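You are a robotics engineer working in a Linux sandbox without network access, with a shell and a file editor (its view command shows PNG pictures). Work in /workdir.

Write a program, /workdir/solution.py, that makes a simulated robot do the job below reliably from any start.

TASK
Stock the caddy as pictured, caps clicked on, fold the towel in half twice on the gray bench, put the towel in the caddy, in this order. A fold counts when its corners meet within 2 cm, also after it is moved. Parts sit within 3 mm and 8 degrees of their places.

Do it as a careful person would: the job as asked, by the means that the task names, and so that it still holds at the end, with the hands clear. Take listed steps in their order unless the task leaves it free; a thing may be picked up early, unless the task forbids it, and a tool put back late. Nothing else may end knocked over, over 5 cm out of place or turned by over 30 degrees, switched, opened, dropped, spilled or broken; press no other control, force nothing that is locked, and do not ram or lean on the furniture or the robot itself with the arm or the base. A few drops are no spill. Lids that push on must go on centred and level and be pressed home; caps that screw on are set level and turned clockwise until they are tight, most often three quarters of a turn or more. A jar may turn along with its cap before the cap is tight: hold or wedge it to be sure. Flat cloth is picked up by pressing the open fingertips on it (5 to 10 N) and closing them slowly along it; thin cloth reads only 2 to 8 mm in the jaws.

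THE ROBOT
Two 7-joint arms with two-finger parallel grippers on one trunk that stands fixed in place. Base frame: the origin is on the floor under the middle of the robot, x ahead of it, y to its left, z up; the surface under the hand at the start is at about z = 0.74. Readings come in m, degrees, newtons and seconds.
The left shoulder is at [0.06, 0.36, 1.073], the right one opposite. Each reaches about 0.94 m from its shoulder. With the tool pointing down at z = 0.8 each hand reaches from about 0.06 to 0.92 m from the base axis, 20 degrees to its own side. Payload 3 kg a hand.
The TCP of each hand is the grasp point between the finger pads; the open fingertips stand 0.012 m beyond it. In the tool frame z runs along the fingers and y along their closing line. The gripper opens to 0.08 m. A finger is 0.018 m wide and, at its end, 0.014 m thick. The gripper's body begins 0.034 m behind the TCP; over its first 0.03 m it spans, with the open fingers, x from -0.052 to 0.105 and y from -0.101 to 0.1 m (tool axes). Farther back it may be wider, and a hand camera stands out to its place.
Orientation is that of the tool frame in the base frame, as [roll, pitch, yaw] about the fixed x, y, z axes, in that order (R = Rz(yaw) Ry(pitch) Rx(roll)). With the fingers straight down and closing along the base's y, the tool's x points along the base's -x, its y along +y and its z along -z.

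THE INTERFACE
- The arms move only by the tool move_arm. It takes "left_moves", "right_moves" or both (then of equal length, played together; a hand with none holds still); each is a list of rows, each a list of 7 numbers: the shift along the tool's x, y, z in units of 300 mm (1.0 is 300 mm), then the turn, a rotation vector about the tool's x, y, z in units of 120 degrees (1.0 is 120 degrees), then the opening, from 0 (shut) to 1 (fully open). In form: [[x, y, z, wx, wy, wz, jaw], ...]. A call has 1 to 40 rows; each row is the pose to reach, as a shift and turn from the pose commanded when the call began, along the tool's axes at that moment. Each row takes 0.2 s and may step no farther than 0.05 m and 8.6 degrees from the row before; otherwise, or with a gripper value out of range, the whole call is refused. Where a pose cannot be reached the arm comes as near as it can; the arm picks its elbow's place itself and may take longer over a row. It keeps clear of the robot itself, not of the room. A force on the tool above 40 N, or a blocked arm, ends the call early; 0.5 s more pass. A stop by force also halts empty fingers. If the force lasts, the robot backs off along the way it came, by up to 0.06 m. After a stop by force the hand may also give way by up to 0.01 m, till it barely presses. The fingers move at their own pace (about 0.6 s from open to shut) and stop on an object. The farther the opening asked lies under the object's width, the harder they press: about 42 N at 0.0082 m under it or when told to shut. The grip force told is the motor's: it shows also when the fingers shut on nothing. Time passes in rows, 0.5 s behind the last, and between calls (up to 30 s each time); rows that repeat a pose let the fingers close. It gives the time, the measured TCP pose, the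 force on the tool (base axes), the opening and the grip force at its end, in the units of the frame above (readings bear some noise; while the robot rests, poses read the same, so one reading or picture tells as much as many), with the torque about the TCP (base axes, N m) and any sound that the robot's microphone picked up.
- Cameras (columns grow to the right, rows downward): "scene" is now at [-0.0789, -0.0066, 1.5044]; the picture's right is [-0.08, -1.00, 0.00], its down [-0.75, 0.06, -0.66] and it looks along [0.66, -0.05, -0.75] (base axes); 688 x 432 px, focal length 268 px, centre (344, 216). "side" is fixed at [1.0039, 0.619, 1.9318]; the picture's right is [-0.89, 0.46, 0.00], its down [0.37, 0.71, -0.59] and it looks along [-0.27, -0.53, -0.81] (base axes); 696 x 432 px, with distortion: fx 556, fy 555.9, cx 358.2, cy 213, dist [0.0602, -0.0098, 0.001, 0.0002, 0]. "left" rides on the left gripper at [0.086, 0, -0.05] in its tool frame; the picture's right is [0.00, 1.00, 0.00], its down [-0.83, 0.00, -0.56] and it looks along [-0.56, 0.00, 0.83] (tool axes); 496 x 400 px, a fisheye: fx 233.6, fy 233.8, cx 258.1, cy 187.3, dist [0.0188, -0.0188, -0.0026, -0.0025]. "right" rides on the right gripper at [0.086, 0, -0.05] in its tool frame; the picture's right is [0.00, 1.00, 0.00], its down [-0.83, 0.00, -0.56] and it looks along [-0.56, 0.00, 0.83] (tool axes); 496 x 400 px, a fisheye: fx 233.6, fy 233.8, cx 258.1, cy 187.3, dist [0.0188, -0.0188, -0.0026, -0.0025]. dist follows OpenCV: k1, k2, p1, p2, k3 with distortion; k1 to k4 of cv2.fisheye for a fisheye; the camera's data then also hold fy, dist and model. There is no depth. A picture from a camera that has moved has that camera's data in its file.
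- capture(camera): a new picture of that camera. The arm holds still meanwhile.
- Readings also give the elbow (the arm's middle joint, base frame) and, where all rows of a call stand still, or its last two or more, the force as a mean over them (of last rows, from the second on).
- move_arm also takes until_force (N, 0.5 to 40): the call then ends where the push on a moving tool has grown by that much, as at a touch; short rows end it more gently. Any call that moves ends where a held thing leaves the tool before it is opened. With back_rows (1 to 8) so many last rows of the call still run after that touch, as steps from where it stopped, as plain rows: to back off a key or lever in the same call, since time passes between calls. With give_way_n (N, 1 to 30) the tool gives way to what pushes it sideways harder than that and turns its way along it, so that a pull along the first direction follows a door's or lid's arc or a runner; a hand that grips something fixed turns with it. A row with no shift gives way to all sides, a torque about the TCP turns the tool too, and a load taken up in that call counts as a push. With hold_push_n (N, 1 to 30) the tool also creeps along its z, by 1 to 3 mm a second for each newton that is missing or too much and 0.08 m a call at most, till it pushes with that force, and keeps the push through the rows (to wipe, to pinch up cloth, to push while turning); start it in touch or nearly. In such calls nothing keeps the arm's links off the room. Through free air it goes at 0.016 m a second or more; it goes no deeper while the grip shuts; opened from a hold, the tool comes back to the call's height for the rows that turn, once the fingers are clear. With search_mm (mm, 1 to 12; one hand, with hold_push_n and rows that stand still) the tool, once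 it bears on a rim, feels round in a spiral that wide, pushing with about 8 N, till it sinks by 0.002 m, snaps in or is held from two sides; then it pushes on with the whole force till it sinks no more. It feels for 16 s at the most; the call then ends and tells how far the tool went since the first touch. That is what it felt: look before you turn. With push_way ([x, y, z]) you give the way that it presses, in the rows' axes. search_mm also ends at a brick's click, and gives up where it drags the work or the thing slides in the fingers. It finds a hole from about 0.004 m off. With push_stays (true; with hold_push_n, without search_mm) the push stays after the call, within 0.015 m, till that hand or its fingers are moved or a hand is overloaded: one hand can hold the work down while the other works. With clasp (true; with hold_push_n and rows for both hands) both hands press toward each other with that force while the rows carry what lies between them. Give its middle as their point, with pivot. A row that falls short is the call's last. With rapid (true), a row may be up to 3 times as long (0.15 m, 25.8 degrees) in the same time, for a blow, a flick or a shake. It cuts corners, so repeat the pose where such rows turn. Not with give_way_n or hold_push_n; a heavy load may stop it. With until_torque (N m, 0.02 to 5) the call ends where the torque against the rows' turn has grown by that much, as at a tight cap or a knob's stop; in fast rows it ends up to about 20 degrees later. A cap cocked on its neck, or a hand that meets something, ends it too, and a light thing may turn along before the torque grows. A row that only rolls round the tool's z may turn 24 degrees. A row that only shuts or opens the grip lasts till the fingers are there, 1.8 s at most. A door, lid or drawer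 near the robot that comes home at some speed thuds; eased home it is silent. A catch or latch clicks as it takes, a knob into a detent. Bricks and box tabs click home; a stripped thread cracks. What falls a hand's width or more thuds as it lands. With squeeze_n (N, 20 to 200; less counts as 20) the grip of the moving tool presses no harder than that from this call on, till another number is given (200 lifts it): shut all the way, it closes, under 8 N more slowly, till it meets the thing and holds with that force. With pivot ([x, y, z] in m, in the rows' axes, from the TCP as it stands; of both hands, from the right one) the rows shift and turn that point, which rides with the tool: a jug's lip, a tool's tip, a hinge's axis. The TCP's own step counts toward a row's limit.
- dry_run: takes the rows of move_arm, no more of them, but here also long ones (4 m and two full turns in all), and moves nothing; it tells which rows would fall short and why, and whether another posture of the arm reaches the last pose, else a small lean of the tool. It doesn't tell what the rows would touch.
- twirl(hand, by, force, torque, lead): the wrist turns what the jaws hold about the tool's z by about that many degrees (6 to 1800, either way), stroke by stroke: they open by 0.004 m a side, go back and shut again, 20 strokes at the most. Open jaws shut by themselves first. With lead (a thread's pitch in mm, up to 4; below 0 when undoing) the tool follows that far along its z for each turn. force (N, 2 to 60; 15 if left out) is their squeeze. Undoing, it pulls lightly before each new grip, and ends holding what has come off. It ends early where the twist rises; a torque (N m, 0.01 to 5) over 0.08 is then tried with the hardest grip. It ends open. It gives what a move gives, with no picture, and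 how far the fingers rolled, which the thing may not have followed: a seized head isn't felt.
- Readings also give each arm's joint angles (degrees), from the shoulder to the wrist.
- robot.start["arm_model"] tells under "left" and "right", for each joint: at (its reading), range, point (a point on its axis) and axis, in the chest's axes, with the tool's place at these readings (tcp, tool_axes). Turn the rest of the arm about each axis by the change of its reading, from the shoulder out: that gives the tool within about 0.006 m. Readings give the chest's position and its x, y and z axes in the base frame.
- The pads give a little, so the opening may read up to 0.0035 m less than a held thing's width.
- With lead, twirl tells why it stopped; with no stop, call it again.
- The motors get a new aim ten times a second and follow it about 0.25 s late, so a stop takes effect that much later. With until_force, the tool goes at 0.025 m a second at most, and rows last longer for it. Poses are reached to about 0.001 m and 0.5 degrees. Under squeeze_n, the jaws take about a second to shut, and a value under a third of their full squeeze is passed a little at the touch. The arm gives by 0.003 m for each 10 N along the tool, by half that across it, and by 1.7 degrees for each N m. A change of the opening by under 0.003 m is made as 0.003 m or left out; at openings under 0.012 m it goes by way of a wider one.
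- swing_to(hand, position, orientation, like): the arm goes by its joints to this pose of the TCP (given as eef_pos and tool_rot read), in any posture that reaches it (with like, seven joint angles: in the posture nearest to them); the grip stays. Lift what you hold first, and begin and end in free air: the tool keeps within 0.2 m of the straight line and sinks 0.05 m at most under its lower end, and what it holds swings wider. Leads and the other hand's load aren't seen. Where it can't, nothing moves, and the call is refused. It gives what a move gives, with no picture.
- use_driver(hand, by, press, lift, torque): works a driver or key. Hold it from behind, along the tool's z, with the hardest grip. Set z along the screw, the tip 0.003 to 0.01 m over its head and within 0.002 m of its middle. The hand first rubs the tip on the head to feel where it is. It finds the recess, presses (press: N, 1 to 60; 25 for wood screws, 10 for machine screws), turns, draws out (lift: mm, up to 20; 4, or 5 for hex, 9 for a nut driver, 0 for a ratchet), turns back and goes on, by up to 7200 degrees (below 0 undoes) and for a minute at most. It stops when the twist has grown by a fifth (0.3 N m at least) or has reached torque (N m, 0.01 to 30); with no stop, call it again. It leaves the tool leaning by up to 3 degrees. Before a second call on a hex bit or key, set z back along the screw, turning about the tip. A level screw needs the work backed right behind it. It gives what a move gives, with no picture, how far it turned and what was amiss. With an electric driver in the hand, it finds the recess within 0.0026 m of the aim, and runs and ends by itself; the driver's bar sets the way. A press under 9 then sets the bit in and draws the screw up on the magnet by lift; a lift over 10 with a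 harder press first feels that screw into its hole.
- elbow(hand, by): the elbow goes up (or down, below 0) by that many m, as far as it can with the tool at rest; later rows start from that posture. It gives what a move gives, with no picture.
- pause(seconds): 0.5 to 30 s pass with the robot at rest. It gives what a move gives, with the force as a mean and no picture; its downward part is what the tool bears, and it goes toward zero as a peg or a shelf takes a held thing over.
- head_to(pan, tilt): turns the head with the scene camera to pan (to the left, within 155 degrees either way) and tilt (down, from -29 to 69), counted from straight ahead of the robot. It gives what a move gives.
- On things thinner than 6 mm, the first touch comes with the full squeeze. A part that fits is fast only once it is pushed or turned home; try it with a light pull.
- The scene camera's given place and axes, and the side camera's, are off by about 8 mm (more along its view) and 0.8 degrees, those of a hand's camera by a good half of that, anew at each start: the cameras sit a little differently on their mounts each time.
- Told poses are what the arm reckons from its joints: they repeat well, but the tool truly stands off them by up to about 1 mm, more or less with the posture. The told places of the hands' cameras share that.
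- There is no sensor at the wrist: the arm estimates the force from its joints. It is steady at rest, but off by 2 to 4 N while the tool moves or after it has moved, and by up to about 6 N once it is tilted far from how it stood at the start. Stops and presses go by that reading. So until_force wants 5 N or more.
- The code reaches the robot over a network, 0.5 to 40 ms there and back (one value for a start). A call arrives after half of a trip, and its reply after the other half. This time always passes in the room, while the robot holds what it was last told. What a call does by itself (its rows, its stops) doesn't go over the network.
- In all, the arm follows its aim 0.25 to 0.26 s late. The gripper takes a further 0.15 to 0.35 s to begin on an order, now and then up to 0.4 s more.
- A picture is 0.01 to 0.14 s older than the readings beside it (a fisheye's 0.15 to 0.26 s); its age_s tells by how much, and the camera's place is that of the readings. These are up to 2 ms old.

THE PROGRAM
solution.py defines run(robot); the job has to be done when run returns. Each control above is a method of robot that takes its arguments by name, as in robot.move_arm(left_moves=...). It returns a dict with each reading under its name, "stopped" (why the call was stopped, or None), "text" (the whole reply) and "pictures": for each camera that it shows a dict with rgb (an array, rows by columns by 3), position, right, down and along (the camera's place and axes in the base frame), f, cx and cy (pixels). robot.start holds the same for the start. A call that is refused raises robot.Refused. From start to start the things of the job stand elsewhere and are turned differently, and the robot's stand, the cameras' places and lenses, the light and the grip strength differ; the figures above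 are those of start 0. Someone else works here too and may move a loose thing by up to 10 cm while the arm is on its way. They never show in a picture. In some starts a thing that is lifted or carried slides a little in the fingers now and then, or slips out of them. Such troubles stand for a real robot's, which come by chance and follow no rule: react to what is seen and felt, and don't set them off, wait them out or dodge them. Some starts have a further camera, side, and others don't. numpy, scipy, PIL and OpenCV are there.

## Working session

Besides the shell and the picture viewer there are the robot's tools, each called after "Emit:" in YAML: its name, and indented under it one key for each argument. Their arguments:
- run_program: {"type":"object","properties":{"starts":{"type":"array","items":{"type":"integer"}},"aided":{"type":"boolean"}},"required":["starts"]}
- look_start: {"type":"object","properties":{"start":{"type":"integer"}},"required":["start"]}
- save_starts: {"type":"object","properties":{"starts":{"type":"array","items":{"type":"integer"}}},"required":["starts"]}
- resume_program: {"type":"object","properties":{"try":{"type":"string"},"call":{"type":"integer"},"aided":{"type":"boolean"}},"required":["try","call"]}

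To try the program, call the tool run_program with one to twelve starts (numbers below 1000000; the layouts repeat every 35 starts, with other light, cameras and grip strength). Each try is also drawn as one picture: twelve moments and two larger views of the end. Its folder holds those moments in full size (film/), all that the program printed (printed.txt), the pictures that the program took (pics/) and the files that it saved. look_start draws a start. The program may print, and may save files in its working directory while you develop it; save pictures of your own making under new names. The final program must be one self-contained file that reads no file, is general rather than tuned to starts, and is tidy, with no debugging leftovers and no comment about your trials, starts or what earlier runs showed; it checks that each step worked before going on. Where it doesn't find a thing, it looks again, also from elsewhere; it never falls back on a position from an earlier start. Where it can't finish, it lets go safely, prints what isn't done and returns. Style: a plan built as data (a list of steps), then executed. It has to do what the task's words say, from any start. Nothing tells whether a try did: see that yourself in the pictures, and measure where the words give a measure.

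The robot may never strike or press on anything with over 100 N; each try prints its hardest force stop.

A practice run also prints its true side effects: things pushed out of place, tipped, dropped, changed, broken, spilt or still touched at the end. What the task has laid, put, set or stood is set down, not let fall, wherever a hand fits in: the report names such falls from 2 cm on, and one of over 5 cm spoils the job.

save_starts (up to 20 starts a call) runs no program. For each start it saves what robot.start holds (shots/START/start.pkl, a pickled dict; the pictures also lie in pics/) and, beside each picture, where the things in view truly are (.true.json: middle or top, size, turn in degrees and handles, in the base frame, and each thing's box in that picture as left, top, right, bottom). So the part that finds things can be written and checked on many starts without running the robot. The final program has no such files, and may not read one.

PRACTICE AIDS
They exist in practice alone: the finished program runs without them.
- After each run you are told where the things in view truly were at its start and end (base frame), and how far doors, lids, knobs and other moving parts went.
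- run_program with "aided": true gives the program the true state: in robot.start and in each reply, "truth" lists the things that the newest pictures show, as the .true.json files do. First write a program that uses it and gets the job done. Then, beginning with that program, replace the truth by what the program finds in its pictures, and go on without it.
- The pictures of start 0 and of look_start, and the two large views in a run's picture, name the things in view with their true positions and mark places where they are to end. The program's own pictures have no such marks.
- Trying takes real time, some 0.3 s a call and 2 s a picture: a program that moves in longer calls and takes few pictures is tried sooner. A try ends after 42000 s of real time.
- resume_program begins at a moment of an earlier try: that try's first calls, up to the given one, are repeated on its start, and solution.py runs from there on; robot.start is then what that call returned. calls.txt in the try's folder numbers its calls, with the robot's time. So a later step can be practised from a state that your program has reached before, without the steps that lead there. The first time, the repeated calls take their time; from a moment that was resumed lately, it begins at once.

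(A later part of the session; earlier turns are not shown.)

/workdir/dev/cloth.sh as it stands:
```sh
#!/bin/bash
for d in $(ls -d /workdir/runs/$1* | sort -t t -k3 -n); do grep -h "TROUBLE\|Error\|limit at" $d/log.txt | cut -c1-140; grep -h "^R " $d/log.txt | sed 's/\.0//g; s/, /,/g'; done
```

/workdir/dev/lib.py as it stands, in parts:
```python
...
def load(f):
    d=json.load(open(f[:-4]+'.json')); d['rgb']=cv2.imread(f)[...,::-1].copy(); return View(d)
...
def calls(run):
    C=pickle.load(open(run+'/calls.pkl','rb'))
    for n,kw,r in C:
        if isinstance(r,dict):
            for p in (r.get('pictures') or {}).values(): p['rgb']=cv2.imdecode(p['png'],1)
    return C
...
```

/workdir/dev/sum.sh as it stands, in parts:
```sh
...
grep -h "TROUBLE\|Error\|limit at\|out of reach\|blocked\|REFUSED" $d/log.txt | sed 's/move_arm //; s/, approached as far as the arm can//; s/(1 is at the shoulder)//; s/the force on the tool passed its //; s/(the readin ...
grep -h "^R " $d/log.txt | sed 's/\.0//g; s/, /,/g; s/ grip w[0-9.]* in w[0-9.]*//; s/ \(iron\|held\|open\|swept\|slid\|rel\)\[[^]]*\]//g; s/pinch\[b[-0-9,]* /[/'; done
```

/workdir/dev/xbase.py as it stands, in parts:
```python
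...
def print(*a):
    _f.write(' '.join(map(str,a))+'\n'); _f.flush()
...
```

Emit:
run_program:
  starts: [1246,1233,1240,1243,1226,1247,1220,1219,1214,1202,1282,1208]
  aided: true

```text
start 1246: the program ran to its end; ended at 1126 s after 656 calls; force stops 0; side effects: none; picture: runs/104_start1246/film.png
truly, at the start (base frame, m): polish bottle middle [0.456, 0.285, 0.795], turned -171.0 degrees; cleaner bottle middle [0.526, 0.227, 0.795], turned -155.0 degrees; red buffing block middle [0.635, 0.286, 0.752], turned 112.0 degrees; blue buffing block middle [0.41, 0.26, 0.782], turned 111.0 degrees; black bottle cap middle [0.555, 0.343, 0.76], turned 122.0 degrees; black bottle cap middle [0.38, 0.314, 0.76], turned 120.0 degrees; towel middle [0.517, -0.071, 0.741], its own corners [[0.343, 0.109, 0.741], [0.342, -0.233, 0.741], [0.683, -0.243, 0.741], [0.684, 0.1, 0.741]], 100% lying open; gray bench top [0.697, -0.07, 0.74], turned 90.0 degrees; caddy top [0.531, -0.4, 0.746], turned -90.0 degrees; care goods board middle [0.472, 0.258, 0.746], turned -81.0 degrees; caddy middle [0.502, -0.4, 0.752], turned -90.0 degrees; care kit leaflet middle [0.855, -0.105, 0.873], turned -97.0 degrees; towel tub middle [0.767, 0.415, 0.77], turned -107.0 degrees
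truly, at the end (base frame, m): polish bottle middle [0.379, -0.311, 0.789], turned -91.0 degrees; cleaner bottle middle [0.379, -0.37, 0.789], turned -90.0 degrees; red buffing block middle [0.379, -0.43, 0.776], turned -90.0 degrees; blue buffing block middle [0.379, -0.488, 0.776], turned 90.0 degrees; black bottle cap middle [0.379, -0.311, 0.83], turned -72.0 degrees; black bottle cap middle [0.379, -0.37, 0.83], turned 23.0 degrees; towel middle [0.531, -0.406, 0.751], its own corners [[0.456, -0.328, 0.757], [0.451, -0.327, 0.747], [0.454, -0.317, 0.748], [0.458, -0.318, 0.751]], 27% lying open; gray bench top [0.697, -0.07, 0.74], turned 90.0 degrees; caddy top [0.531, -0.4, 0.746], turned -90.0 degrees; caddy middle [0.502, -0.4, 0.752], turned -90.0 degrees; care goods board middle [0.472, 0.258, 0.746], turned -81.0 degrees
stock the polish bottle: the polish bottle is not in the grip
stock the red block: the red block is not in the grip
stock the red block: something is in the way to the red block
stock the red block: something is in the way to the red block
Done.

start 1233: the program ran to its end; ended at 918 s after 509 calls; force stops 0; side effects: none; picture: runs/104_start1233/film.png
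truly, at the start (base frame, m): polish bottle middle [0.58, 0.21, 0.758], turned 78.0 degrees; cleaner bottle middle [0.448, 0.198, 0.795], turned 134.0 degrees; red buffing block middle [0.399, 0.143, 0.782], turned -96.0 degrees; blue buffing block middle [0.599, 0.134, 0.76], turned 23.0 degrees; black bottle cap middle [0.308, 0.129, 0.76], turned 24.0 degrees; black bottle cap middle [0.353, 0.242, 0.748], turned -16.0 degrees; towel middle [0.467, -0.171, 0.741], its own corners [[0.293, 0.009, 0.741], [0.292, -0.333, 0.741], [0.633, -0.343, 0.741], [0.634, 0.0, 0.741]], 100% lying open; gray bench top [0.647, -0.17, 0.74], turned 90.0 degrees; caddy top [0.481, -0.5, 0.746], turned -90.0 degrees; care goods board middle [0.418, 0.155, 0.746], turned -82.0 degrees; caddy middle [0.452, -0.5, 0.752], turned -90.0 degrees; care kit leaflet middle [0.81, -0.102, 0.873], turned -72.0 degrees
truly, at the end (base frame, m): polish bottle middle [0.329, -0.413, 0.789], turned -85.0 degrees; cleaner bottle middle [0.329, -0.471, 0.789], turned -90.0 degrees; red buffing block middle [0.329, -0.53, 0.776], turned -90.0 degrees; blue buffing block middle [0.328, -0.588, 0.776], turned 90.0 degrees; black bottle cap middle [0.329, -0.413, 0.83], turned -124.0 degrees; black bottle cap middle [0.329, -0.471, 0.83], turned -107.0 degrees; towel middle [0.478, -0.505, 0.751], its own corners [[0.397, -0.426, 0.757], [0.397, -0.431, 0.747], [0.397, -0.424, 0.748], [0.401, -0.42, 0.751]], 27% lying open; gray bench top [0.647, -0.17, 0.74], turned 90.0 degrees; caddy top [0.481, -0.5, 0.746], turned -90.0 degrees; caddy middle [0.452, -0.5, 0.752], turned -90.0 degrees
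stock the polish bottle: the polish bottle is not in the grip
fold it in half again: the hands fall short
Done.

start 1240: the program ran to its end; ended at 790 s after 462 calls; force stops 0; side effects: none; picture: runs/104_start1240/film.png
truly, at the start (base frame, m): polish bottle middle [0.624, 0.138, 0.795], turned -124.0 degrees; cleaner bottle middle [0.495, 0.158, 0.795], turned 26.0 degrees; red buffing block middle [0.66, 0.25, 0.782], turned -178.0 degrees; blue buffing block middle [0.735, 0.159, 0.752], turned 38.0 degrees; black bottle cap middle [0.517, 0.272, 0.76], turned 113.0 degrees; black bottle cap middle [0.471, 0.221, 0.76], turned 92.0 degrees; towel middle [0.617, -0.121, 0.741], its own corners [[0.443, 0.059, 0.741], [0.442, -0.283, 0.741], [0.783, -0.293, 0.741], [0.784, 0.05, 0.741]], 100% lying open; gray bench top [0.797, -0.12, 0.74], turned 90.0 degrees; caddy top [0.631, -0.45, 0.746], turned -90.0 degrees; caddy middle [0.602, -0.45, 0.752], turned -90.0 degrees; care goods board middle [0.577, 0.219, 0.746], turned -94.0 degrees; towel tub middle [0.851, 0.394, 0.77], turned -95.0 degrees
truly, at the end (base frame, m): polish bottle middle [0.48, -0.363, 0.789], turned -89.0 degrees; cleaner bottle middle [0.48, -0.421, 0.789], turned -90.0 degrees; red buffing block middle [0.48, -0.481, 0.776], turned -90.0 degrees; blue buffing block middle [0.48, -0.538, 0.776], turned -90.0 degrees; black bottle cap middle [0.48, -0.363, 0.83], turned 54.0 degrees; black bottle cap middle [0.48, -0.421, 0.83], turned -33.0 degrees; towel middle [0.632, -0.453, 0.751], its own corners [[0.553, -0.375, 0.755], [0.558, -0.365, 0.747], [0.559, -0.361, 0.748], [0.562, -0.368, 0.75]], 27% lying open; gray bench top [0.797, -0.12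, 0.74], turned 90.0 degrees; caddy top [0.631, -0.45, 0.746], turned -90.0 degrees; caddy middle [0.602, -0.45, 0.752], turned -90.0 degrees
stock the blue block: something is in the way to the blue block
Done.

start 1243: the program ran to its end; ended at 882 s after 477 calls; force stops 0; side effects: none; picture: runs/104_start1243/film.png
truly, at the start (base frame, m): polish bottle middle [0.623, 0.256, 0.758], turned -90.0 degrees; cleaner bottle middle [0.372, 0.037, 0.759], turned -179.0 degrees; red buffing block middle [0.459, 0.216, 0.782], turned 16.0 degrees; blue buffing block middle [0.432, 0.277, 0.782], turned 131.0 degrees; black bottle cap middle [0.291, 0.211, 0.753], turned 88.0 degrees; black bottle cap middle [0.505, 0.168, 0.76], turned 138.0 degrees; towel middle [0.467, -0.121, 0.741], its own corners [[0.293, 0.059, 0.741], [0.292, -0.283, 0.741], [0.633, -0.293, 0.741], [0.634, 0.05, 0.741]], 100% lying open; gray bench top [0.647, -0.12, 0.74], turned 90.0 degrees; caddy top [0.481, -0.45, 0.746], turned -90.0 degrees; caddy middle [0.452, -0.45, 0.752], turned -90.0 degrees; care kit leaflet middle [0.834, -0.195, 0.873], turned -97.0 degrees; care goods board middle [0.427, 0.2, 0.746], turned -90.0 degrees; towel tub middle [0.653, 0.407, 0.77], turned -87.0 degrees
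truly, at the end (base frame, m): polish bottle middle [0.329, -0.361, 0.789], turned -92.0 degrees; cleaner bottle middle [0.329, -0.421, 0.789], turned -91.0 degrees; red buffing block middle [0.329, -0.48, 0.776], turned -90.0 degrees; blue buffing block middle [0.33, -0.538, 0.776], turned 90.0 degrees; black bottle cap middle [0.329, -0.421, 0.83], turned -94.0 degrees; black bottle cap middle [0.329, -0.361, 0.83], turned 1.0 degrees; towel middle [0.479, -0.455, 0.751], its own corners [[0.399, -0.381, 0.76], [0.402, -0.372, 0.747], [0.401, -0.369, 0.749], [0.403, -0.372, 0.754]], 27% lying open; gray bench top [0.647, -0.12, 0.74], turned 90.0 degrees; caddy top [0.481, -0.45, 0.746], turned -90.0 degrees; caddy middle [0.452, -0.45, 0.752], turned -90.0 degrees; towel tub middle [0.653, 0.407, 0.77], turned -87.0 degrees; care goods board middle [0.427, 0.2, 0.746], turned -90.0 degrees
Done.

start 1226: the program ran to its end; ended at 748 s after 412 calls; force stops 0; side effects: none; picture: runs/104_start1226/film.png
truly, at the start (base frame, m): polish bottle middle [0.592, 0.138, 0.795], turned 46.0 degrees; cleaner bottle middle [0.669, 0.043, 0.758], turned 89.0 degrees; red buffing block middle [0.495, -0.033, 0.753], turned -175.0 degrees; blue buffing block middle [0.418, -0.041, 0.754], turned -171.0 degrees; black bottle cap middle [0.343, 0.1, 0.748], turned 22.0 degrees; black bottle cap middle [0.503, 0.06, 0.76], turned 71.0 degrees; towel middle [0.517, -0.221, 0.741], its own corners [[0.344, -0.043, 0.741], [0.342, -0.383, 0.741], [0.683, -0.393, 0.741], [0.684, -0.049, 0.741]], 100% lying open; gray bench top [0.697, -0.22, 0.74], turned 90.0 degrees; caddy top [0.531, -0.55, 0.746], turned -90.0 degrees; care goods board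 middle [0.477, 0.1, 0.746], turned -90.0 degrees; caddy middle [0.502, -0.55, 0.752], turned -90.0 degrees; towel tub middle [0.65, 0.283, 0.77], turned -81.0 degrees
truly, at the end (base frame, m): polish bottle middle [0.379, -0.461, 0.789], turned -91.0 degrees; cleaner bottle middle [0.379, -0.519, 0.789], turned -90.0 degrees; red buffing block middle [0.379, -0.58, 0.776], turned -90.0 degrees; blue buffing block middle [0.38, -0.637, 0.776], turned -90.0 degrees; black bottle cap middle [0.379, -0.519, 0.83], turned -145.0 degrees; black bottle cap middle [0.379, -0.461, 0.83], turned -52.0 degrees; towel middle [0.529, -0.552, 0.75], its own corners [[0.449, -0.476, 0.757], [0.451, -0.472, 0.747], [0.453, -0.466, 0.748], [0.451, -0.464, 0.751]], 27% lying open; gray bench top [0.697, -0.22, 0.74], turned 90.0 degrees; caddy top [0.531, -0.55, 0.746], turned -90.0 degrees; caddy middle [0.502, -0.55, 0.752], turned -90.0 degrees; care kit leaflet middle [0.884, -0.354, 0.873], turned -69.0 degrees
Done.

start 1247: the program ran to its end; ended at 971 s after 575 calls; force stops 0; side effects: none; picture: runs/104_start1247/film.png
truly, at the start (base frame, m): polish bottle middle [0.315, 0.101, 0.795], turned 27.0 degrees; cleaner bottle middle [0.509, 0.025, 0.795], turned -60.0 degrees; red buffing block middle [0.319, -0.018, 0.782], turned -61.0 degrees; blue buffing block middle [0.407, -0.075, 0.753], turned 34.0 degrees; black bottle cap middle [0.431, -0.032, 0.748], turned -163.0 degrees; black bottle cap middle [0.453, 0.016, 0.76], turned -100.0 degrees; towel middle [0.467, -0.27, 0.741], its own corners [[0.295, -0.09, 0.741], [0.292, -0.433, 0.741], [0.633, -0.443, 0.741], [0.634, -0.099, 0.741]], 100% lying open; gray bench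 top [0.647, -0.27, 0.74], turned 90.0 degrees; caddy top [0.481, -0.6, 0.746], turned -90.0 degrees; caddy middle [0.452, -0.6, 0.752], turned -90.0 degrees; care goods board middle [0.393, 0.058, 0.746], turned -84.0 degrees; towel tub middle [0.669, 0.213, 0.77], turned -99.0 degrees
truly, at the end (base frame, m): polish bottle middle [0.329, -0.512, 0.789], turned -93.0 degrees; cleaner bottle middle [0.329, -0.57, 0.789], turned -89.0 degrees; red buffing block middle [0.329, -0.63, 0.776], turned -90.0 degrees; blue buffing block middle [0.33, -0.687, 0.776], turned 90.0 degrees; black bottle cap middle [0.329, -0.57, 0.83], turned 70.0 degrees; black bottle cap middle [0.329, -0.512, 0.83], turned 129.0 degrees; towel middle [0.486, -0.605, 0.751], its own corners [[0.405, -0.532, 0.754], [0.403, -0.529, 0.747], [0.405, -0.521, 0.748], [0.407, -0.517, 0.75]], 27% lying open; gray bench top [0.647, -0.27, 0.74], turned 90.0 degrees; caddy top [0.481, -0.6, 0.746], turned -90.0 degrees; caddy middle [0.452, -0.6, 0.752], turned -90.0 degrees
stock the cleaner bottle: the cleaner bottle is not in the grip
stock the blue block: the blue block is not in the grip
fold it in half again: the hands fall short
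Done.

start 1220: the program ran to its end; ended at 818 s after 441 calls; force stops 0; side effects: none; picture: runs/104_start1220/film.png
truly, at the start (base frame, m): polish bottle middle [0.417, 0.252, 0.795], turned 153.0 degrees; cleaner bottle middle [0.603, 0.097, 0.759], turned 4.0 degrees; red buffing block middle [0.533, 0.208, 0.782], turned 168.0 degrees; blue buffing block middle [0.55, 0.32, 0.782], turned -158.0 degrees; black bottle cap middle [0.411, 0.142, 0.748], turned 169.0 degrees; black bottle cap middle [0.399, 0.345, 0.748], turned -92.0 degrees; towel middle [0.517, -0.07, 0.741], its own corners [[0.343, 0.109, 0.741], [0.341, -0.235, 0.741], [0.683, -0.243, 0.741], [0.683, 0.1, 0.741]], 100% lying open; gray bench top [0.697, -0.07, 0.74], turned 90.0 degrees; caddy top [0.531, -0.4, 0.746], turned -90.0 degrees; caddy middle [0.502, -0.4, 0.752], turned -90.0 degrees; care goods board middle [0.485, 0.253, 0.746], turned -89.0 degrees; towel tub middle [0.684, 0.446, 0.77], turned -100.0 degrees; care kit leaflet middle [0.846, -0.158, 0.873], turned -71.0 degrees
truly, at the end (base frame, m): polish bottle middle [0.379, -0.313, 0.789], turned -89.0 degrees; cleaner bottle middle [0.38, -0.369, 0.789], turned -89.0 degrees; red buffing block middle [0.379, -0.43, 0.776], turned 90.0 degrees; blue buffing block middle [0.379, -0.488, 0.776], turned -90.0 degrees; black bottle cap middle [0.379, -0.313, 0.83], turned 28.0 degrees; black bottle cap middle [0.38, -0.369, 0.83], turned 77.0 degrees; towel middle [0.529, -0.405, 0.751], its own corners [[0.449, -0.325, 0.758], [0.453, -0.32, 0.747], [0.454, -0.315, 0.749], [0.456, -0.32, 0.751]], 26% lying open; gray bench top [0.697, -0.07, 0.74], turned 90.0 degrees; caddy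 top [0.531, -0.4, 0.746], turned -90.0 degrees; caddy middle [0.502, -0.4, 0.752], turned -90.0 degrees; care goods board middle [0.485, 0.253, 0.746], turned -89.0 degrees; care kit leaflet middle [0.846, -0.158, 0.873], turned -71.0 degrees; towel tub middle [0.684, 0.446, 0.77], turned -100.0 degrees
fold it in half again: the hands fall short
Done.

start 1219: the program ran to its end; ended at 799 s after 458 calls; force stops 0; side effects: none; picture: runs/104_start1219/film.png
truly, at the start (base frame, m): polish bottle middle [0.689, 0.29, 0.795], turned -119.0 degrees; cleaner bottle middle [0.53, 0.093, 0.759], turned 3.0 degrees; red buffing block middle [0.797, 0.329, 0.76], turned -94.0 degrees; blue buffing block middle [0.531, 0.269, 0.782], turned -130.0 degrees; black bottle cap middle [0.529, 0.323, 0.76], turned -172.0 degrees; black bottle cap middle [0.68, 0.19, 0.76], turned -102.0 degrees; towel middle [0.667, -0.07, 0.741], its own corners [[0.493, 0.109, 0.741], [0.492, -0.233, 0.741], [0.833, -0.243, 0.741], [0.834, 0.101, 0.741]], 100% lying open; gray bench top [0.847, -0.07, 0.74], turned 90.0 degrees; caddy top [0.681, -0.4, 0.746], turned -90.0 degrees; care goods board middle [0.63, 0.262, 0.746], turned -86.0 degrees; caddy middle [0.652, -0.4, 0.752], turned -90.0 degrees
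truly, at the end (base frame, m): polish bottle middle [0.53, -0.311, 0.789], turned -91.0 degrees; cleaner bottle middle [0.529, -0.369, 0.789], turned -90.0 degrees; red buffing block middle [0.529, -0.429, 0.776], turned -90.0 degrees; blue buffing block middle [0.529, -0.488, 0.776], turned -90.0 degrees; black bottle cap middle [0.529, -0.369, 0.83], turned 164.0 degrees; black bottle cap middle [0.53, -0.311, 0.83], turned 134.0 degrees; towel middle [0.677, -0.405, 0.751], its own corners [[0.605, -0.321, 0.757], [0.599, -0.318, 0.747], [0.6, -0.315, 0.748], [0.612, -0.32, 0.752]], 27% lying open; gray bench top [0.847, -0.07, 0.74], turned 90.0 degrees; caddy top [0.681, -0.4, 0.746], turned -90.0 degrees; caddy middle [0.652, -0.4, 0.752], turned -90.0 degrees; care kit leaflet middle [1.022, -0.18, 0.873], turned -108.0 degrees
Done.

start 1214: the program ran to its end; ended at 726 s after 405 calls; force stops 0; side effects: none; picture: runs/104_start1214/film.png
truly, at the start (base frame, m): polish bottle middle [0.501, -0.102, 0.759], turned 171.0 degrees; cleaner bottle middle [0.419, -0.019, 0.795], turned 136.0 degrees; red buffing block middle [0.524, 0.066, 0.782], turned -49.0 degrees; blue buffing block middle [0.399, 0.046, 0.782], turned -11.0 degrees; black bottle cap middle [0.613, 0.083, 0.753], turned -94.0 degrees; black bottle cap middle [0.345, -0.024, 0.754], turned 49.0 degrees; towel middle [0.517, -0.27, 0.741], its own corners [[0.343, -0.091, 0.741], [0.342, -0.433, 0.741], [0.683, -0.443, 0.741], [0.684, -0.099, 0.741]], 100% lying open; gray bench top [0.697, -0.27, 0.74], turned 90.0 degrees; caddy top [0.531, -0.6, 0.746], turned -90.0 degrees; care goods board middle [0.477, 0.05, 0.746], turned -90.0 degrees; caddy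 middle [0.502, -0.6, 0.752], turned -90.0 degrees
truly, at the end (base frame, m): polish bottle middle [0.38, -0.512, 0.789], turned -90.0 degrees; cleaner bottle middle [0.379, -0.57, 0.789], turned -90.0 degrees; red buffing block middle [0.38, -0.63, 0.776], turned -90.0 degrees; blue buffing block middle [0.379, -0.688, 0.776], turned -90.0 degrees; black bottle cap middle [0.38, -0.512, 0.83], turned 144.0 degrees; black bottle cap middle [0.379, -0.57, 0.83], turned -137.0 degrees; towel middle [0.534, -0.608, 0.751], its own corners [[0.454, -0.524, 0.756], [0.463, -0.53, 0.747], [0.465, -0.522, 0.749], [0.455, -0.516, 0.749]], 27% lying open; gray bench top [0.697, -0.27, 0.74], turned 90.0 degrees; caddy top [0.531, -0.6, 0.746], turned -90.0 degrees; caddy middle [0.502, -0.6, 0.752], turned -90.0 degrees
Done.

start 1202: the program ran to its end; ended at 918 s after 533 calls; force stops 0; side effects: none; picture: runs/104_start1202/film.png
truly, at the start (base frame, m): polish bottle middle [0.664, 0.086, 0.758], turned 93.0 degrees; cleaner bottle middle [0.537, 0.08, 0.795], turned -91.0 degrees; red buffing block middle [0.551, 0.181, 0.752], turned -173.0 degrees; blue buffing block middle [0.534, -0.059, 0.752], turned -153.0 degrees; black bottle cap middle [0.449, 0.06, 0.76], turned 0.0 degrees; black bottle cap middle [0.573, -0.017, 0.76], turned 101.0 degrees; towel middle [0.517, -0.27, 0.741], its own corners [[0.343, -0.091, 0.741], [0.342, -0.433, 0.741], [0.683, -0.443, 0.741], [0.684, -0.099, 0.741]], 100% lying open; gray bench top [0.697, -0.27, 0.74], turned 90.0 degrees; caddy top [0.531, -0.6, 0.746], turned -90.0 degrees; care goods board middle [0.474, 0.059, 0.746], turned -89.0 degrees; caddy middle [0.502, -0.6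, 0.752], turned -90.0 degrees; towel tub middle [0.765, 0.184, 0.77], turned -94.0 degrees
truly, at the end (base frame, m): polish bottle middle [0.38, -0.512, 0.789], turned -89.0 degrees; cleaner bottle middle [0.38, -0.57, 0.789], turned -90.0 degrees; red buffing block middle [0.38, -0.63, 0.776], turned -90.0 degrees; blue buffing block middle [0.38, -0.688, 0.776], turned -90.0 degrees; black bottle cap middle [0.38, -0.57, 0.83], turned -98.0 degrees; black bottle cap middle [0.38, -0.512, 0.83], turned 116.0 degrees; towel middle [0.529, -0.602, 0.751], its own corners [[0.449, -0.522, 0.756], [0.451, -0.521, 0.747], [0.453, -0.514, 0.748], [0.451, -0.517, 0.751]], 27% lying open; gray bench top [0.697, -0.27, 0.74], turned 90.0 degrees; caddy top [0.531, -0.6, 0.746], turned -90.0 degrees; caddy middle [0.502, -0.6, 0.752], turned -90.0 degrees
stock the polish bottle: the polish bottle is not in the grip
stock the polish bottle: the polish bottle is not in the grip
Done.

start 1282: the program ran to its end; ended at 773 s after 512 calls; force stops 0; side effects: none; picture: runs/104_start1282/film.png
truly, at the start (base frame, m): polish bottle middle [0.315, 0.101, 0.795], turned 27.0 degrees; cleaner bottle middle [0.509, 0.025, 0.795], turned -60.0 degrees; red buffing block middle [0.319, -0.018, 0.782], turned -61.0 degrees; blue buffing block middle [0.407, -0.075, 0.753], turned 34.0 degrees; black bottle cap middle [0.431, -0.032, 0.748], turned -163.0 degrees; black bottle cap middle [0.453, 0.016, 0.76], turned -100.0 degrees; towel middle [0.467, -0.27, 0.741], its own corners [[0.295, -0.09, 0.741], [0.292, -0.433, 0.741], [0.633, -0.443, 0.741], [0.634, -0.099, 0.741]], 100% lying open; gray bench top [0.647, -0.27, 0.74], turned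 90.0 degrees; caddy top [0.481, -0.6, 0.746], turned -90.0 degrees; caddy middle [0.452, -0.6, 0.752], turned -90.0 degrees; care goods board middle [0.393, 0.058, 0.746], turned -84.0 degrees
truly, at the end (base frame, m): polish bottle middle [0.329, -0.512, 0.789], turned -94.0 degrees; cleaner bottle middle [0.329, -0.57, 0.789], turned -89.0 degrees; red buffing block middle [0.33, -0.63, 0.776], turned -89.0 degrees; blue buffing block middle [0.33, -0.689, 0.776], turned -90.0 degrees; black bottle cap middle [0.329, -0.57, 0.83], turned 65.0 degrees; black bottle cap middle [0.329, -0.512, 0.83], turned 150.0 degrees; towel middle [0.479, -0.603, 0.751], its own corners [[0.398, -0.528, 0.757], [0.399, -0.525, 0.747], [0.401, -0.517, 0.748], [0.401, -0.517, 0.751]], 27% lying open; gray bench top [0.647, -0.27, 0.74], turned 90.0 degrees; caddy top [0.481, -0.6, 0.746], turned -90.0 degrees; caddy middle [0.452, -0.6, 0.752], turned -90.0 degrees
cap the cleaner bottle: the second cap is not in the grip
fold it in half again: the hands fall short
Done.

start 1208: the program ran to its end; ended at 1032 s after 576 calls; force stops 0; side effects: none; picture: runs/104_start1208/film.png
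truly, at the start (base frame, m): polish bottle middle [0.623, 0.257, 0.758], turned -90.0 degrees; cleaner bottle middle [0.372, 0.037, 0.759], turned -179.0 degrees; red buffing block middle [0.459, 0.216, 0.782], turned 16.0 degrees; blue buffing block middle [0.432, 0.277, 0.782], turned 131.0 degrees; black bottle cap middle [0.29, 0.211, 0.753], turned 88.0 degrees; black bottle cap middle [0.505, 0.168, 0.76], turned 138.0 degrees; towel middle [0.467, -0.12, 0.741], its own corners [[0.293, 0.059, 0.741], [0.292, -0.283, 0.741], [0.633, -0.293, 0.741], [0.634, 0.051, 0.741]], 100% lying open; gray bench top [0.647, -0.12, 0.74], turned 90.0 degrees; caddy top [0.481, -0.45, 0.746], turned -90.0 degrees; caddy middle [0.452, -0.45, 0.752], turned -90.0 degrees; care goods board middle [0.427, 0.2, 0.746], turned -90.0 degrees; towel tub middle [0.653, 0.407, 0.77], turned -87.0 degrees; care kit leaflet middle [0.834, -0.194, 0.873], turned -97.0 degrees
truly, at the end (base frame, m): polish bottle middle [0.33, -0.361, 0.789], turned -86.0 degrees; cleaner bottle middle [0.33, -0.421, 0.789], turned -90.0 degrees; red buffing block middle [0.33, -0.48, 0.776], turned -90.0 degrees; blue buffing block middle [0.329, -0.539, 0.776], turned 90.0 degrees; black bottle cap middle [0.33, -0.421, 0.83], turned 65.0 degrees; black bottle cap middle [0.33, -0.361, 0.83], turned -3.0 degrees; towel middle [0.481, -0.452, 0.751], its own corners [[0.399, -0.372, 0.754], [0.407, -0.367, 0.747], [0.408, -0.363, 0.748], [0.408, -0.37, 0.752]], 27% lying open; gray bench top [0.647, -0.12, 0.74], turned 90.0 degrees; caddy top [0.481, -0.45, 0.746], turned -90.0 degrees; caddy middle [0.452, -0.45, 0.752], turned -90.0 degrees; towel tub middle [0.653, 0.407, 0.77], turned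 -87.0 degrees; care goods board middle [0.427, 0.2, 0.746], turned -90.0 degrees
cap the cleaner bottle: the second cap is not in sight
Done.
```

```bash
cd /workdir; dev/cloth.sh 104 | sed 's/pinch\[[^]]*\] //; s/mid\[[^]]*\] //; s/held\[[^]]*\] //; s/grip w[0-9.]* in w[0-9.]* //'
```

```text
#44 t77 TROUBLE stock the polish bottle: the polish bottle is not in the grip
#111 t198 TROUBLE stock the polish bottle: the polish bottle is not in the grip
R 1202 strip[-30,100]@-5 f1[-9,-0 -11,3] creep-4 open[b-3,2 3,7 -14,6 -11,3 z20,4 M23] swept[b-3,2 -4,6 -14,6 -11,3 z14,4 M16] slid[-3,6 -13,6 -11,4 z14,4 M16] iron[-5,6 -13,6 -10,3 z12,4 M15] iron[-6,6 -12,6 -10,3 z10,4 M14] rel[2,5 -2,3 -4,-0 z9,10 M11] END[3,2 -4,1 -7,-2 z11,4 M15] iron[3,1 -4,0 -7,-2 z10,4 M14] iron[1,2 -4,0 -7,-2 z9,4 M12]
#213 t368 TROUBLE cap the cleaner bottle: the second cap is not in sight
R 1208 strip[0,80]@5 f1[-7,-2 -8,2] creep-7 open[b-6,-1 2,11 -7,4 -8,2 z17,5 M20] swept[b-6,-1 -2,11 -7,4 -8,2 z12,5 M16] slid[-2,11 -8,4 -8,2 z12,5 M16] iron[-3,11 -8,5 -9,2 z10,5 M15] iron[-4,11 -8,5 -8,3 z9,5 M15] rel[5,9 4,0 -1,-2 z7,6 M12] END[5,8 3,-0 -4,-1 z7,5 M14] iron[5,8 2,-1 -4,-1 z7,5 M14] iron[5,8 3,-1 -4,-1 z7,5 M14]
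R 1214 strip[-10,120]@0 f1[-9,3 -10,6] creep-5 open[b-5,5 7,8 -7,10 -9,6 z23,18 M27] swept[b-5,5 -5,8 -14,11 -9,6 z16,3 M19] slid[-7,8 -15,11 -10,6 z15,3 M19] iron[-8,9 -15,11 -10,6 z12,3 M19] iron[-10,10 -15,11 -9,6 z10,3 M19] rel[-1,7 -8,5 -5,-3 z18,21 M23] END[-4,10 -13,10 -7,-1 z9,2 M17] iron[-4,9 -13,9 -7,-2 z9,2 M16] iron[-5,9 -13,9 -8,-2 z9,2 M16]
R 1219 strip[-60,20]@20 f1[-9,-2 -8,4] creep-5 open[b-3,2 -0,1 -9,-8 -9,3 z17,7 M18] swept[b-3,2 -4,1 -9,-8 -9,3 z13,7 M14] slid[-4,1 -9,-7 -9,2 z13,7 M14] iron[-4,2 -9,-7 -9,2 z11,6 M13] iron[-7,2 -10,-7 -10,3 z8,5 M13] rel[2,-3 -1,-9 -1,-0 z5,2 M10] END[4,-7 1,-13 -3,-1 z10,5 M14] iron[5,-6 3,-13 -3,-1 z10,5 M14] iron[3,-6 2,-13 -3,-1 z10,5 M14]
#339 t610 TROUBLE fold it in half again: the hands fall short
R 1220 strip[-70,0]@15 f1[-8,-1 -9,3] creep-5 open[b-4,4 10,7 -8,3 -7,4 z23,4 M28] slid[3,7 -9,2 -8,3 z18,4 M20] iron[1,8 -9,2 -8,2 z15,4 M17] iron[-1,8 -9,2 -8,3 z12,3 M15] rel[3,6 1,-2 -2,0 z6,8 M9] END[7,3 -0,-4 -5,-1 z13,4 M17] iron[6,4 -1,-3 -5,-1 z12,4 M16] iron[5,4 -0,-3 -5,-1 z11,4 M14]
R 1226 strip[-30,80]@25 f1[-9,-1 -9,6] creep-5 open[b-4,5 13,9 -13,6 -9,5 z22,3 M33] swept[b-4,5 -0,8 -13,6 -9,5 z17,3 M19] slid[-1,8 -14,5 -9,5 z17,3 M20] iron[-3,8 -14,5 -9,5 z14,3 M17] iron[-5,9 -14,5 -9,6 z11,3 M16] rel[4,1 -6,-2 -6,-2 z8,10 M12] END[5,1 -8,-1 -6,-2 z13,4 M17] iron[4,2 -9,-1 -7,-2 z11,4 M15] iron[4,2 -8,0 -6,-2 z10,4 M14]
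#88 t161 TROUBLE stock the polish bottle: the polish bottle is not in the grip
#395 t684 TROUBLE fold it in half again: the hands fall short
R 1233 strip[-20,20]@20 f1[-8,0 -9,4] creep-5 open[b-3,5 5,3 -16,0 -9,3 z22,5 M27] slid[-7,3 -16,1 -8,4 z14,4 M17] iron[-8,3 -17,0 -9,4 z12,4 M17] iron[-10,3 -17,0 -9,4 z10,4 M17] rel[-1,-0 -6,-6 -3,-2 z14,14 M16] END[-4,0 -11,-5 -8,-1 z10,4 M13] iron[-4,0 -11,-5 -8,-1 z10,4 M13] iron[-5,0 -11,-4 -7,0 z10,4 M12]
#200 t341 TROUBLE stock the blue block: something is in the way to the blue block
R 1240 strip[-30,80]@5 f1[-10,1 -11,1] creep-5 open[b-4,5 11,10 -11,1 -9,2 z17,3 M28] swept[b-4,5 8,11 -11,1 -9,2 z13,3 M24] slid[7,10 -11,0 -9,2 z12,3 M22] iron[1,10 -12,0 -11,2 z10,3 M18] iron[-2,10 -12,0 -11,2 z9,3 M15] rel[6,8 1,-2 -2,0 z1,5 M14] END[11,5 2,-4 -4,-1 z8,3 M18] iron[11,4 2,-5 -4,-2 z8,3 M18] iron[10,5 3,-4 -4,-1 z8,3 M17]
R 1243 strip[0,80]@5 f1[-8,2 -11,5] creep4 open[b0,5 26,6 2,0 -4,8 z22,11 M36] swept[b0,5 4,8 -0,2 -4,8 z15,6 M18] slid[4,9 1,2 -4,8 z16,6 M19] iron[2,9 -2,5 -5,8 z13,4 M16] iron[2,9 -3,6 -5,7 z12,4 M15] rel[6,5 0,0 -2,1 z5,5 M10] END[9,3 -0,-1 -3,2 z13,7 M16] iron[9,3 -0,-2 -3,1 z13,7 M16] iron[9,3 -0,-1 -3,1 z13,7 M16]
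#53 t86 TROUBLE stock the polish bottle: the polish bottle is not in the grip
#295 t501 TROUBLE stock the red block: the red block is not in the grip
#338 t574 TROUBLE stock the red block: something is in the way to the red block
#378 t632 TROUBLE stock the red block: something is in the way to the red block
R 1246 strip[-40,20]@10 f1[-10,3 -11,4] creep-7 open[b-6,1 11,11 -12,8 -11,4 z22,4 M31] swept[b-6,1 -0,11 -12,8 -11,4 z17,4 M20] slid[-0,11 -12,8 -11,4 z17,4 M20] iron[-3,11 -12,8 -11,3 z13,4 M17] iron[-6,11 -13,8 -11,4 z10,4 M16] rel[-3,-4 -9,-8 -9,-4 z6,9 M15] END[1,-5 -9,-6 -10,-2 z13,4 M17] iron[2,-5 -9,-7 -10,-3 z12,4 M17] iron[1,-5 -9,-7 -10,-3 z10,4 M14]
#78 t127 TROUBLE stock the cleaner bottle: the cleaner bottle is not in the grip
#281 t477 TROUBLE stock the blue block: the blue block is not in the grip
#465 t750 TROUBLE fold it in half again: the hands fall short
R 1247 strip[0,80]@15 f1[-8,2 -11,3] creep-5 open[b-4,4 13,7 -8,5 -10,5 z22,19 M31] slid[-4,7 -17,6 -10,4 z15,3 M18] iron[-6,7 -17,6 -9,5 z13,3 M18] iron[-8,6 -17,6 -10,4 z10,3 M18] rel[-0,-2 -10,-5 -7,-3 z5,12 M16] END[3,-3 -12,-4 -8,-2 z11,4 M17] iron[4,-2 -12,-4 -8,-3 z10,4 M17] iron[3,-2 -12,-4 -8,-2 z7,3 M16]
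#153 t268 TROUBLE cap the cleaner bottle: the second cap is not in the grip
#402 t554 TROUBLE fold it in half again: the hands fall short
R 1282 strip[-10,80]@15 f1[-8,-0 -11,3] creep-8 open[b-8,3 11,7 -11,5 -9,4 z23,4 M30] slid[1,8 -11,4 -10,3 z17,4 M19] iron[-2,8 -11,4 -10,3 z13,4 M16] iron[-4,9 -12,5 -11,3 z10,4 M14] rel[1,2 -6,-3 -7,-3 z6,9 M11] END[4,0 -8,-2 -8,-3 z11,4 M16] iron[4,0 -8,-2 -8,-3 z11,4 M16] iron[3,1 -8,-2 -8,-2 z10,4 M15]
```

```bash
cd /workdir; rm -rf dev/src_104; cp -r src dev/src_104; awk '/#295 /,/#440 /' runs/104_start1246/log.txt | grep -v "TOUCH; *$" | cut -c1-230 | head -50; echo; awk '/#18[0-9] /,/#26[0-9] /' runs/104_start1240/log.txt | cut -c1-230 | head -30; echo; grep -n "SURVEY\|TROUBLE" runs/104_start1208/log.txt | cut -c1-420
```

```text
#295 t501 TROUBLE stock the red block: the red block is not in the grip
#329 t548 SURVEY polish bottle e[-1.0,-0.8,0.9] t0/0 y1±0 | cleaner bottle e[-1.1,0.7,0.9] t0/0 y-0±0 | first cap e[-1.8,-0.7,0.4] t0/0 | second cap e[-1.7,0.3,0.3] t0/0 | red block e[-1.9,-0.6,0.1] t90/90 | blue block e[-0.1,-0.1
#329 t548 PLAN red block right set_down lean 30>60 goal tilt 0 open 10 at [-1.7, 0.0, 13.0]
    #335 pick q0.72 d[0.8,1.0,0.0] 0.3° red block e[-1.1,0.3,0.1] t90/90
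#338 t574 TROUBLE stock the red block: something is in the way to the red block
#369 t610 SURVEY polish bottle e[-1.1,-0.8,1.3] t0/0 y1±0 | cleaner bottle e[-1.2,0.7,1.2] t0/0 y-0±0 | first cap e[-1.9,-0.7,0.8] t0/0 | second cap e[-1.8,0.3,0.6] t0/0 | red block e[-2.1,-0.6,0.3] t90/90 | blue block e[-0.0,-0.1
#369 t610 PLAN red block right set_down lean 20>20 goal tilt 90 open 10 at [-1.9, 0.0, 12.7]
    #375 pick q0.91 d[1.3,0.7,-0.0] 0.5° red block e[-0.8,0.1,0.3] t90/90
#378 t632 TROUBLE stock the red block: something is in the way to the red block
#409 t668 SURVEY polish bottle e[-0.9,-0.9,1.1] t0/0 y1±0 | cleaner bottle e[-1.0,0.6,1.1] t0/0 y-0±0 | first cap e[-1.7,-0.8,0.6] t0/0 | second cap e[-1.6,0.2,0.4] t0/0 | red block e[-1.8,-0.8,0.2] t90/90 | blue block e[0.1,-0.3,
#409 t668 PLAN red block right set_down lean 10>10 goal tilt 90 open 20 at [-9.8, 0.0, 1.7]
    #415 pick q0.92 d[0.3,0.7,-0.1] 0.7° red block e[-1.5,-0.1,0.1] t90/90
    #422 grip g0.00 d[-1.9,0.4,2.3] 2.5° guess e[-0.7,-0.5,0.8] t90/90 w 0.0239
#426 t706   let go
#432 t716   around red block e[-1.3,-0.5,-0.2] t90/90 ±0
#432 t716 PLAN red block right set_down lean 30>60 goal tilt 0 open 22 at [-6.1, 0.0, 15.5]
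    #435 pick q0.95 d[0.1,0.3,0.1] 0.1° red block e[-1.2,-0.2,-0.1] t90/90
    #442 grip g0.54 d[-2.8,0.1,-1.4] 0.1° guess e[-1.1,0.9,-0.0] t0/179 w 0.0239
#446 t745   let go
#452 t756   around red block e[-0.3,-0.9,-0.7] t0/180 ±0
#452 t756 PLAN red block right LAST lean 15>15 goal tilt 0 open 22 at [-1.8, 0.0, 18.8]
    #455 pick q0.96 d[-0.1,-0.0,-0.0] 0.3° red block e[-0.4,-0.9,-0.7] t0/180
    #462 grip g0.01 d[-1.4,0.5,1.0] 4.3° guess e[-1.0,-0.1,-0.3] t0/180 w 0.0239
    #465 grip g0.00 d[-1.3,0.2,0.8] 3.8° guess e[-1.3,-0.2,0.3] t0/180 w 0.0239
#469 t783   let go
    #472 check_seat q0.64 d[-0.5,0.5,-0.0] 0.1° red block e[-0.8,0.1,-0.1] t0/180
#472 t786 PLAN blue block right LAST lean 0>0 goal tilt 0 open 22 at [0.0, 0.0, 14.0]
    #475 pick q0.94 d[-1.0,-0.6,0.0] 0.4° blue block e[-0.9,-0.9,-0.6] t0/0
    #482 grip g0.04 d[-1.2,0.3,-0.2] 0.7° guess e[-0.8,-0.1,-0.2] t0/0 w 0.0239
    #485 grip g-0.05 d[-1.9,0.4,-0.5] 2.3° guess e[-1.2,0.6,0.2] t0/0 w 0.0239
#489 t819   let go
    #492 check_seat q0.64 d[-0.6,1.7,0.0] 0.0° blue block e[-0.8,0.8,-0.2] t0/0
#498 t832   towel [338.1, 341.4, 339.2, 341.0] misfit 11 dir -2 -1,-1 -4,0 -2,-2 -1,-2
#527 t899   towel [350.1, 165.4, 346.6, 169.6] misfit 14 dir 12 -1,0 -4,-1
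#565 t952   towel [168.6, 174.8, 166.0, 172.6] misfit 8 dir 11 -0,-0
#582 t992   towel [168.8, 174.5, 164.2, 172.3] misfit 9 dir -135 -2,-1
#599 t1030   towel [166.7, 173.8, 165.1, 173.1] misfit 9 dir -135 -3,-2
#614 t1066   towel [167.4, 177.5, 165.1, 161.5] misfit 9 dir -123 5,15
#625 t1089   towel [166.3, 180.3, 161.9, 164.5] misfit 12 dir -90 -4,-0
#642 t1126   towel [166.5, 180.1, 161.7, 163.1] misfit 12 dir -92 -1,-2
#642 t1126  Done.
R 1246 strip[-40.0, 20.0]@10 f1[-10,3 -11,4] pinch[b4,-1 w7.6,4.6] creep-7 mid[b-6,-0 w5.3,3.9] held[b-6,1 w5.3,3.9] open[b-6,1 11,11 -12,8 -11,4 z22,4 M31] swept[b-6,1 -0,11 -12,8 -11,4 z17,4 M20] slid[-0,11 -12,8 -11,4 z17,4 M20
END calls 643 cpu 100 MB 326

    #181 grip g0.00 d[-2.0,-0.6,1.3] 0.8° guess e[-0.2,1.0,0.2] t0/0 w 0.0241
    #184 grip g0.01 d[-2.0,-0.7,1.5] 1.6° guess e[-0.4,0.2,-0.3] t0/0 w 0.0241
  #186 t319 move_arm stopped in row 13 (right hand): TOUCH; 
#188 t322   let go
    #191 check_seat q0.57 d[-0.0,-0.7,0.1] 0.3° red block e[-0.4,-0.3,0.1] t0/0
#191 t325 PLAN blue block left set_down lean 20>70 goal tilt 0 open 8 at [-0.0, -6.6, 14.4]
    #197 pick q0.94 d[-0.1,-1.6,0.1] 0.2° blue block e[0.4,-1.4,0.4] t90/90
  #199 t340 move_arm stopped in row 3 (left hand): TOUCH; 
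#200 t341 TROUBLE stock the blue block: something is in the way to the blue block
#231 t376 SURVEY polish bottle e[-0.8,1.2,1.2] t0/0 y-1±0 | cleaner bottle e[-0.7,0.7,1.4] t0/0 y0±0 | first cap e[-0.3,1.1,0.6] t0/0 | second cap e[-1.0,1.0,0.8] t0/0 | red block e[-0.5,0.7,0.8] t0/0 | blue block e[1.0,0.5,0.3] t
#231 t376 PLAN blue block left set_down lean 15>15 goal tilt 90 open 15 at [0.0, 6.8, 21.8]
    #235 pick q0.85 d[-1.8,-1.3,0.0] 0.8° blue block e[-0.9,-0.9,0.3] t90/90
    #242 grip g-0.00 d[0.1,-0.6,0.2] 4.7° guess e[-0.3,0.2,0.4] t90/90 w 0.0385
#246 t404   let go
#252 t414   around blue block e[-0.1,-0.1,-0.3] t90/90 ±0
#252 t414 PLAN blue block left set_down lean 45>45 goal tilt 0 open 14 at [-0.0, -4.9, 16.9]
    #255 pick q0.94 d[-0.6,0.5,0.0] 0.2° blue block e[-0.7,0.4,-0.2] t90/90
    #262 grip g-0.09 d[0.0,-0.7,-2.4] 2.1° guess e[-0.0,-1.4,-0.4] t0/0 w 0.0385

1:#31 t35 SURVEY polish bottle e[0.9,-0.5,0.0] t90/90±0 | cleaner bottle e[0.2,0.3,-1.7] t90/89±0 | first cap e[0.3,-0.1,0.0] t90/90 | second cap None | red block e[-0.0,0.3,-0.4] t0/0 | blue block e[-0.0,0.5,-0.4] t0/0 | caddy e[-0.5,-0.6,0.9] t0/0 | tub (no truth)
52:#213 t368 TROUBLE cap the cleaner bottle: the second cap is not in sight
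53:#247 t413 SURVEY polish bottle e[-1.1,-0.9,1.0] t0/0 y-4±0 | cleaner bottle e[-0.1,-0.4,0.2] t0/0 y-1±0 | first cap e[-0.8,-1.7,0.4] t0/0 | second cap e[0.7,-0.6,0.0] t90/90 | red block e[0.3,0.3,-0.9] t0/0 | blue block e[-0.0,0.5,-0.9] t0/0 | caddy e[-0.3,-0.5,1.7] t0/0 | tub (no truth)
```

```bash
cd /workdir; python - <<'P'
import pickle,numpy as np
for run,rng in(('104_start1246',range(332,339)),('104_start1246',range(373,379)),('104_start1240',range(195,201))):
    C=pickle.load(open(f'runs/{run}/calls.pkl','rb')); print(run)
    for i in rng:
        n,kw,r=C[i]
        if n!='move_arm': continue
        h='left' if 'left_moves' in kw else 'right'
        print(i,h,len(kw[h+'_moves']),kw.get('until_force'),r[h+'_eef_pos'],r[h+'_tool_rot'],r[h+'_force'],r[h+'_gripper_width'],r[h+'_joint angles'],(r['stopped'] or '')[:80], [l[:200] for l in r['text'].split('\n') if 'reach' in l])
P
```

```text
104_start1246
332 left 1 None [0.3801, 0.5, 1.0503] [179.9, 0.1, 120.0] [0.1, 0.0, -0.6] 0.08 [-22.2, -34.8, -1.4, 155.1, -0.9, 59.6, -82.9]  []
333 right 21 None [0.4795, -0.53, 0.8547] [179.9, 29.9, -52.6] [0.7, -0.5, 0.4] 0.0345 [-35.8, 19.3, 9.4, 126.4, 10.9, 62.2, -161.1]  []
336 right 2 None [0.4695, -0.5144, 0.8245] [179.9, 29.9, -52.7] [0.5, -0.6, 0.6] 0.0345 [-35.2, 21.2, 9.9, 129.5, 11.6, 57.0, -161.1]  []
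337 right 3 9 [0.454, -0.4939, 0.7786] [179.8, 29.9, -52.7] [-0.3, 0.0, 2.0] 0.0345 [-34.4, 25.3, 10.5, 133.1, 12.3, 49.3, -161.4] stopped in row 3 (right hand): the force on the tool changed by as much as was a []
338 right 3 None [0.4801, -0.5291, 0.8543] [-179.8, 30.0, -52.3] [0.1, 0.4, 0.6] 0.0345 [-36.2, 19.3, 9.9, 126.4, 10.9, 62.2, -161.3]  []
104_start1246
373 right 11 None [0.4692, -0.5171, 0.8626] [179.7, -19.9, 127.2] [-0.2, 0.6, 1.5] 0.0347 [-31.4, 11.3, 7.3, 136.7, 10.9, 50.1, 20.6]  []
376 right 2 None [0.4636, -0.5061, 0.8299] [-179.9, -20.3, 128.0] [1.1, -0.8, 0.3] 0.0347 [-30.4, 15.0, 7.5, 138.0, 10.8, 45.5, 20.3]  []
377 right 3 9 [0.4523, -0.4921, 0.778] [-179.8, -19.6, 128.0] [1.0, 0.1, 1.1] 0.0347 [-31.4, 21.3, 9.7, 140.4, 10.3, 36.1, 20.9] stopped in row 3 (right hand): the force on the tool changed by as much as was a []
378 right 3 None [0.4712, -0.5169, 0.8623] [179.7, -20.3, 127.6] [-0.4, 1.3, -0.5] 0.0347 [-32.7, 11.8, 8.7, 136.1, 10.4, 50.5, 20.6]  []
104_start1240
195 left 17 None [0.705, 0.197, 0.8524] [-180.0, 20.0, 128.1] [-2.5, -0.6, -0.5] 0.0475 [3.7, 32.8, 10.4, 112.1, 19.9, 21.2, -57.8]  []
198 left 2 None [0.7131, 0.1861, 0.8206] [-180.0, 20.0, 128.1] [0.4, -3.4, 0.1] 0.0475 [4.7, 38.1, 10.4, 108.8, 19.4, 19.1, -57.4]  []
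199 left 3 9 [0.7242, 0.1717, 0.7665] [-179.9, 19.9, 128.7] [0.6, -2.0, 1.2] 0.0475 [6.2, 46.9, 10.2, 102.8, 18.7, 16.1, -56.4] stopped in row 3 (left hand): the force on the tool changed by as much as was as []
200 left 3 None [0.7056, 0.1948, 0.8537] [-179.9, 19.5, 128.2] [0.7, -1.6, 0.0] 0.0475 [3.7, 32.9, 10.6, 111.7, 18.4, 21.8, -56.3]  []
```

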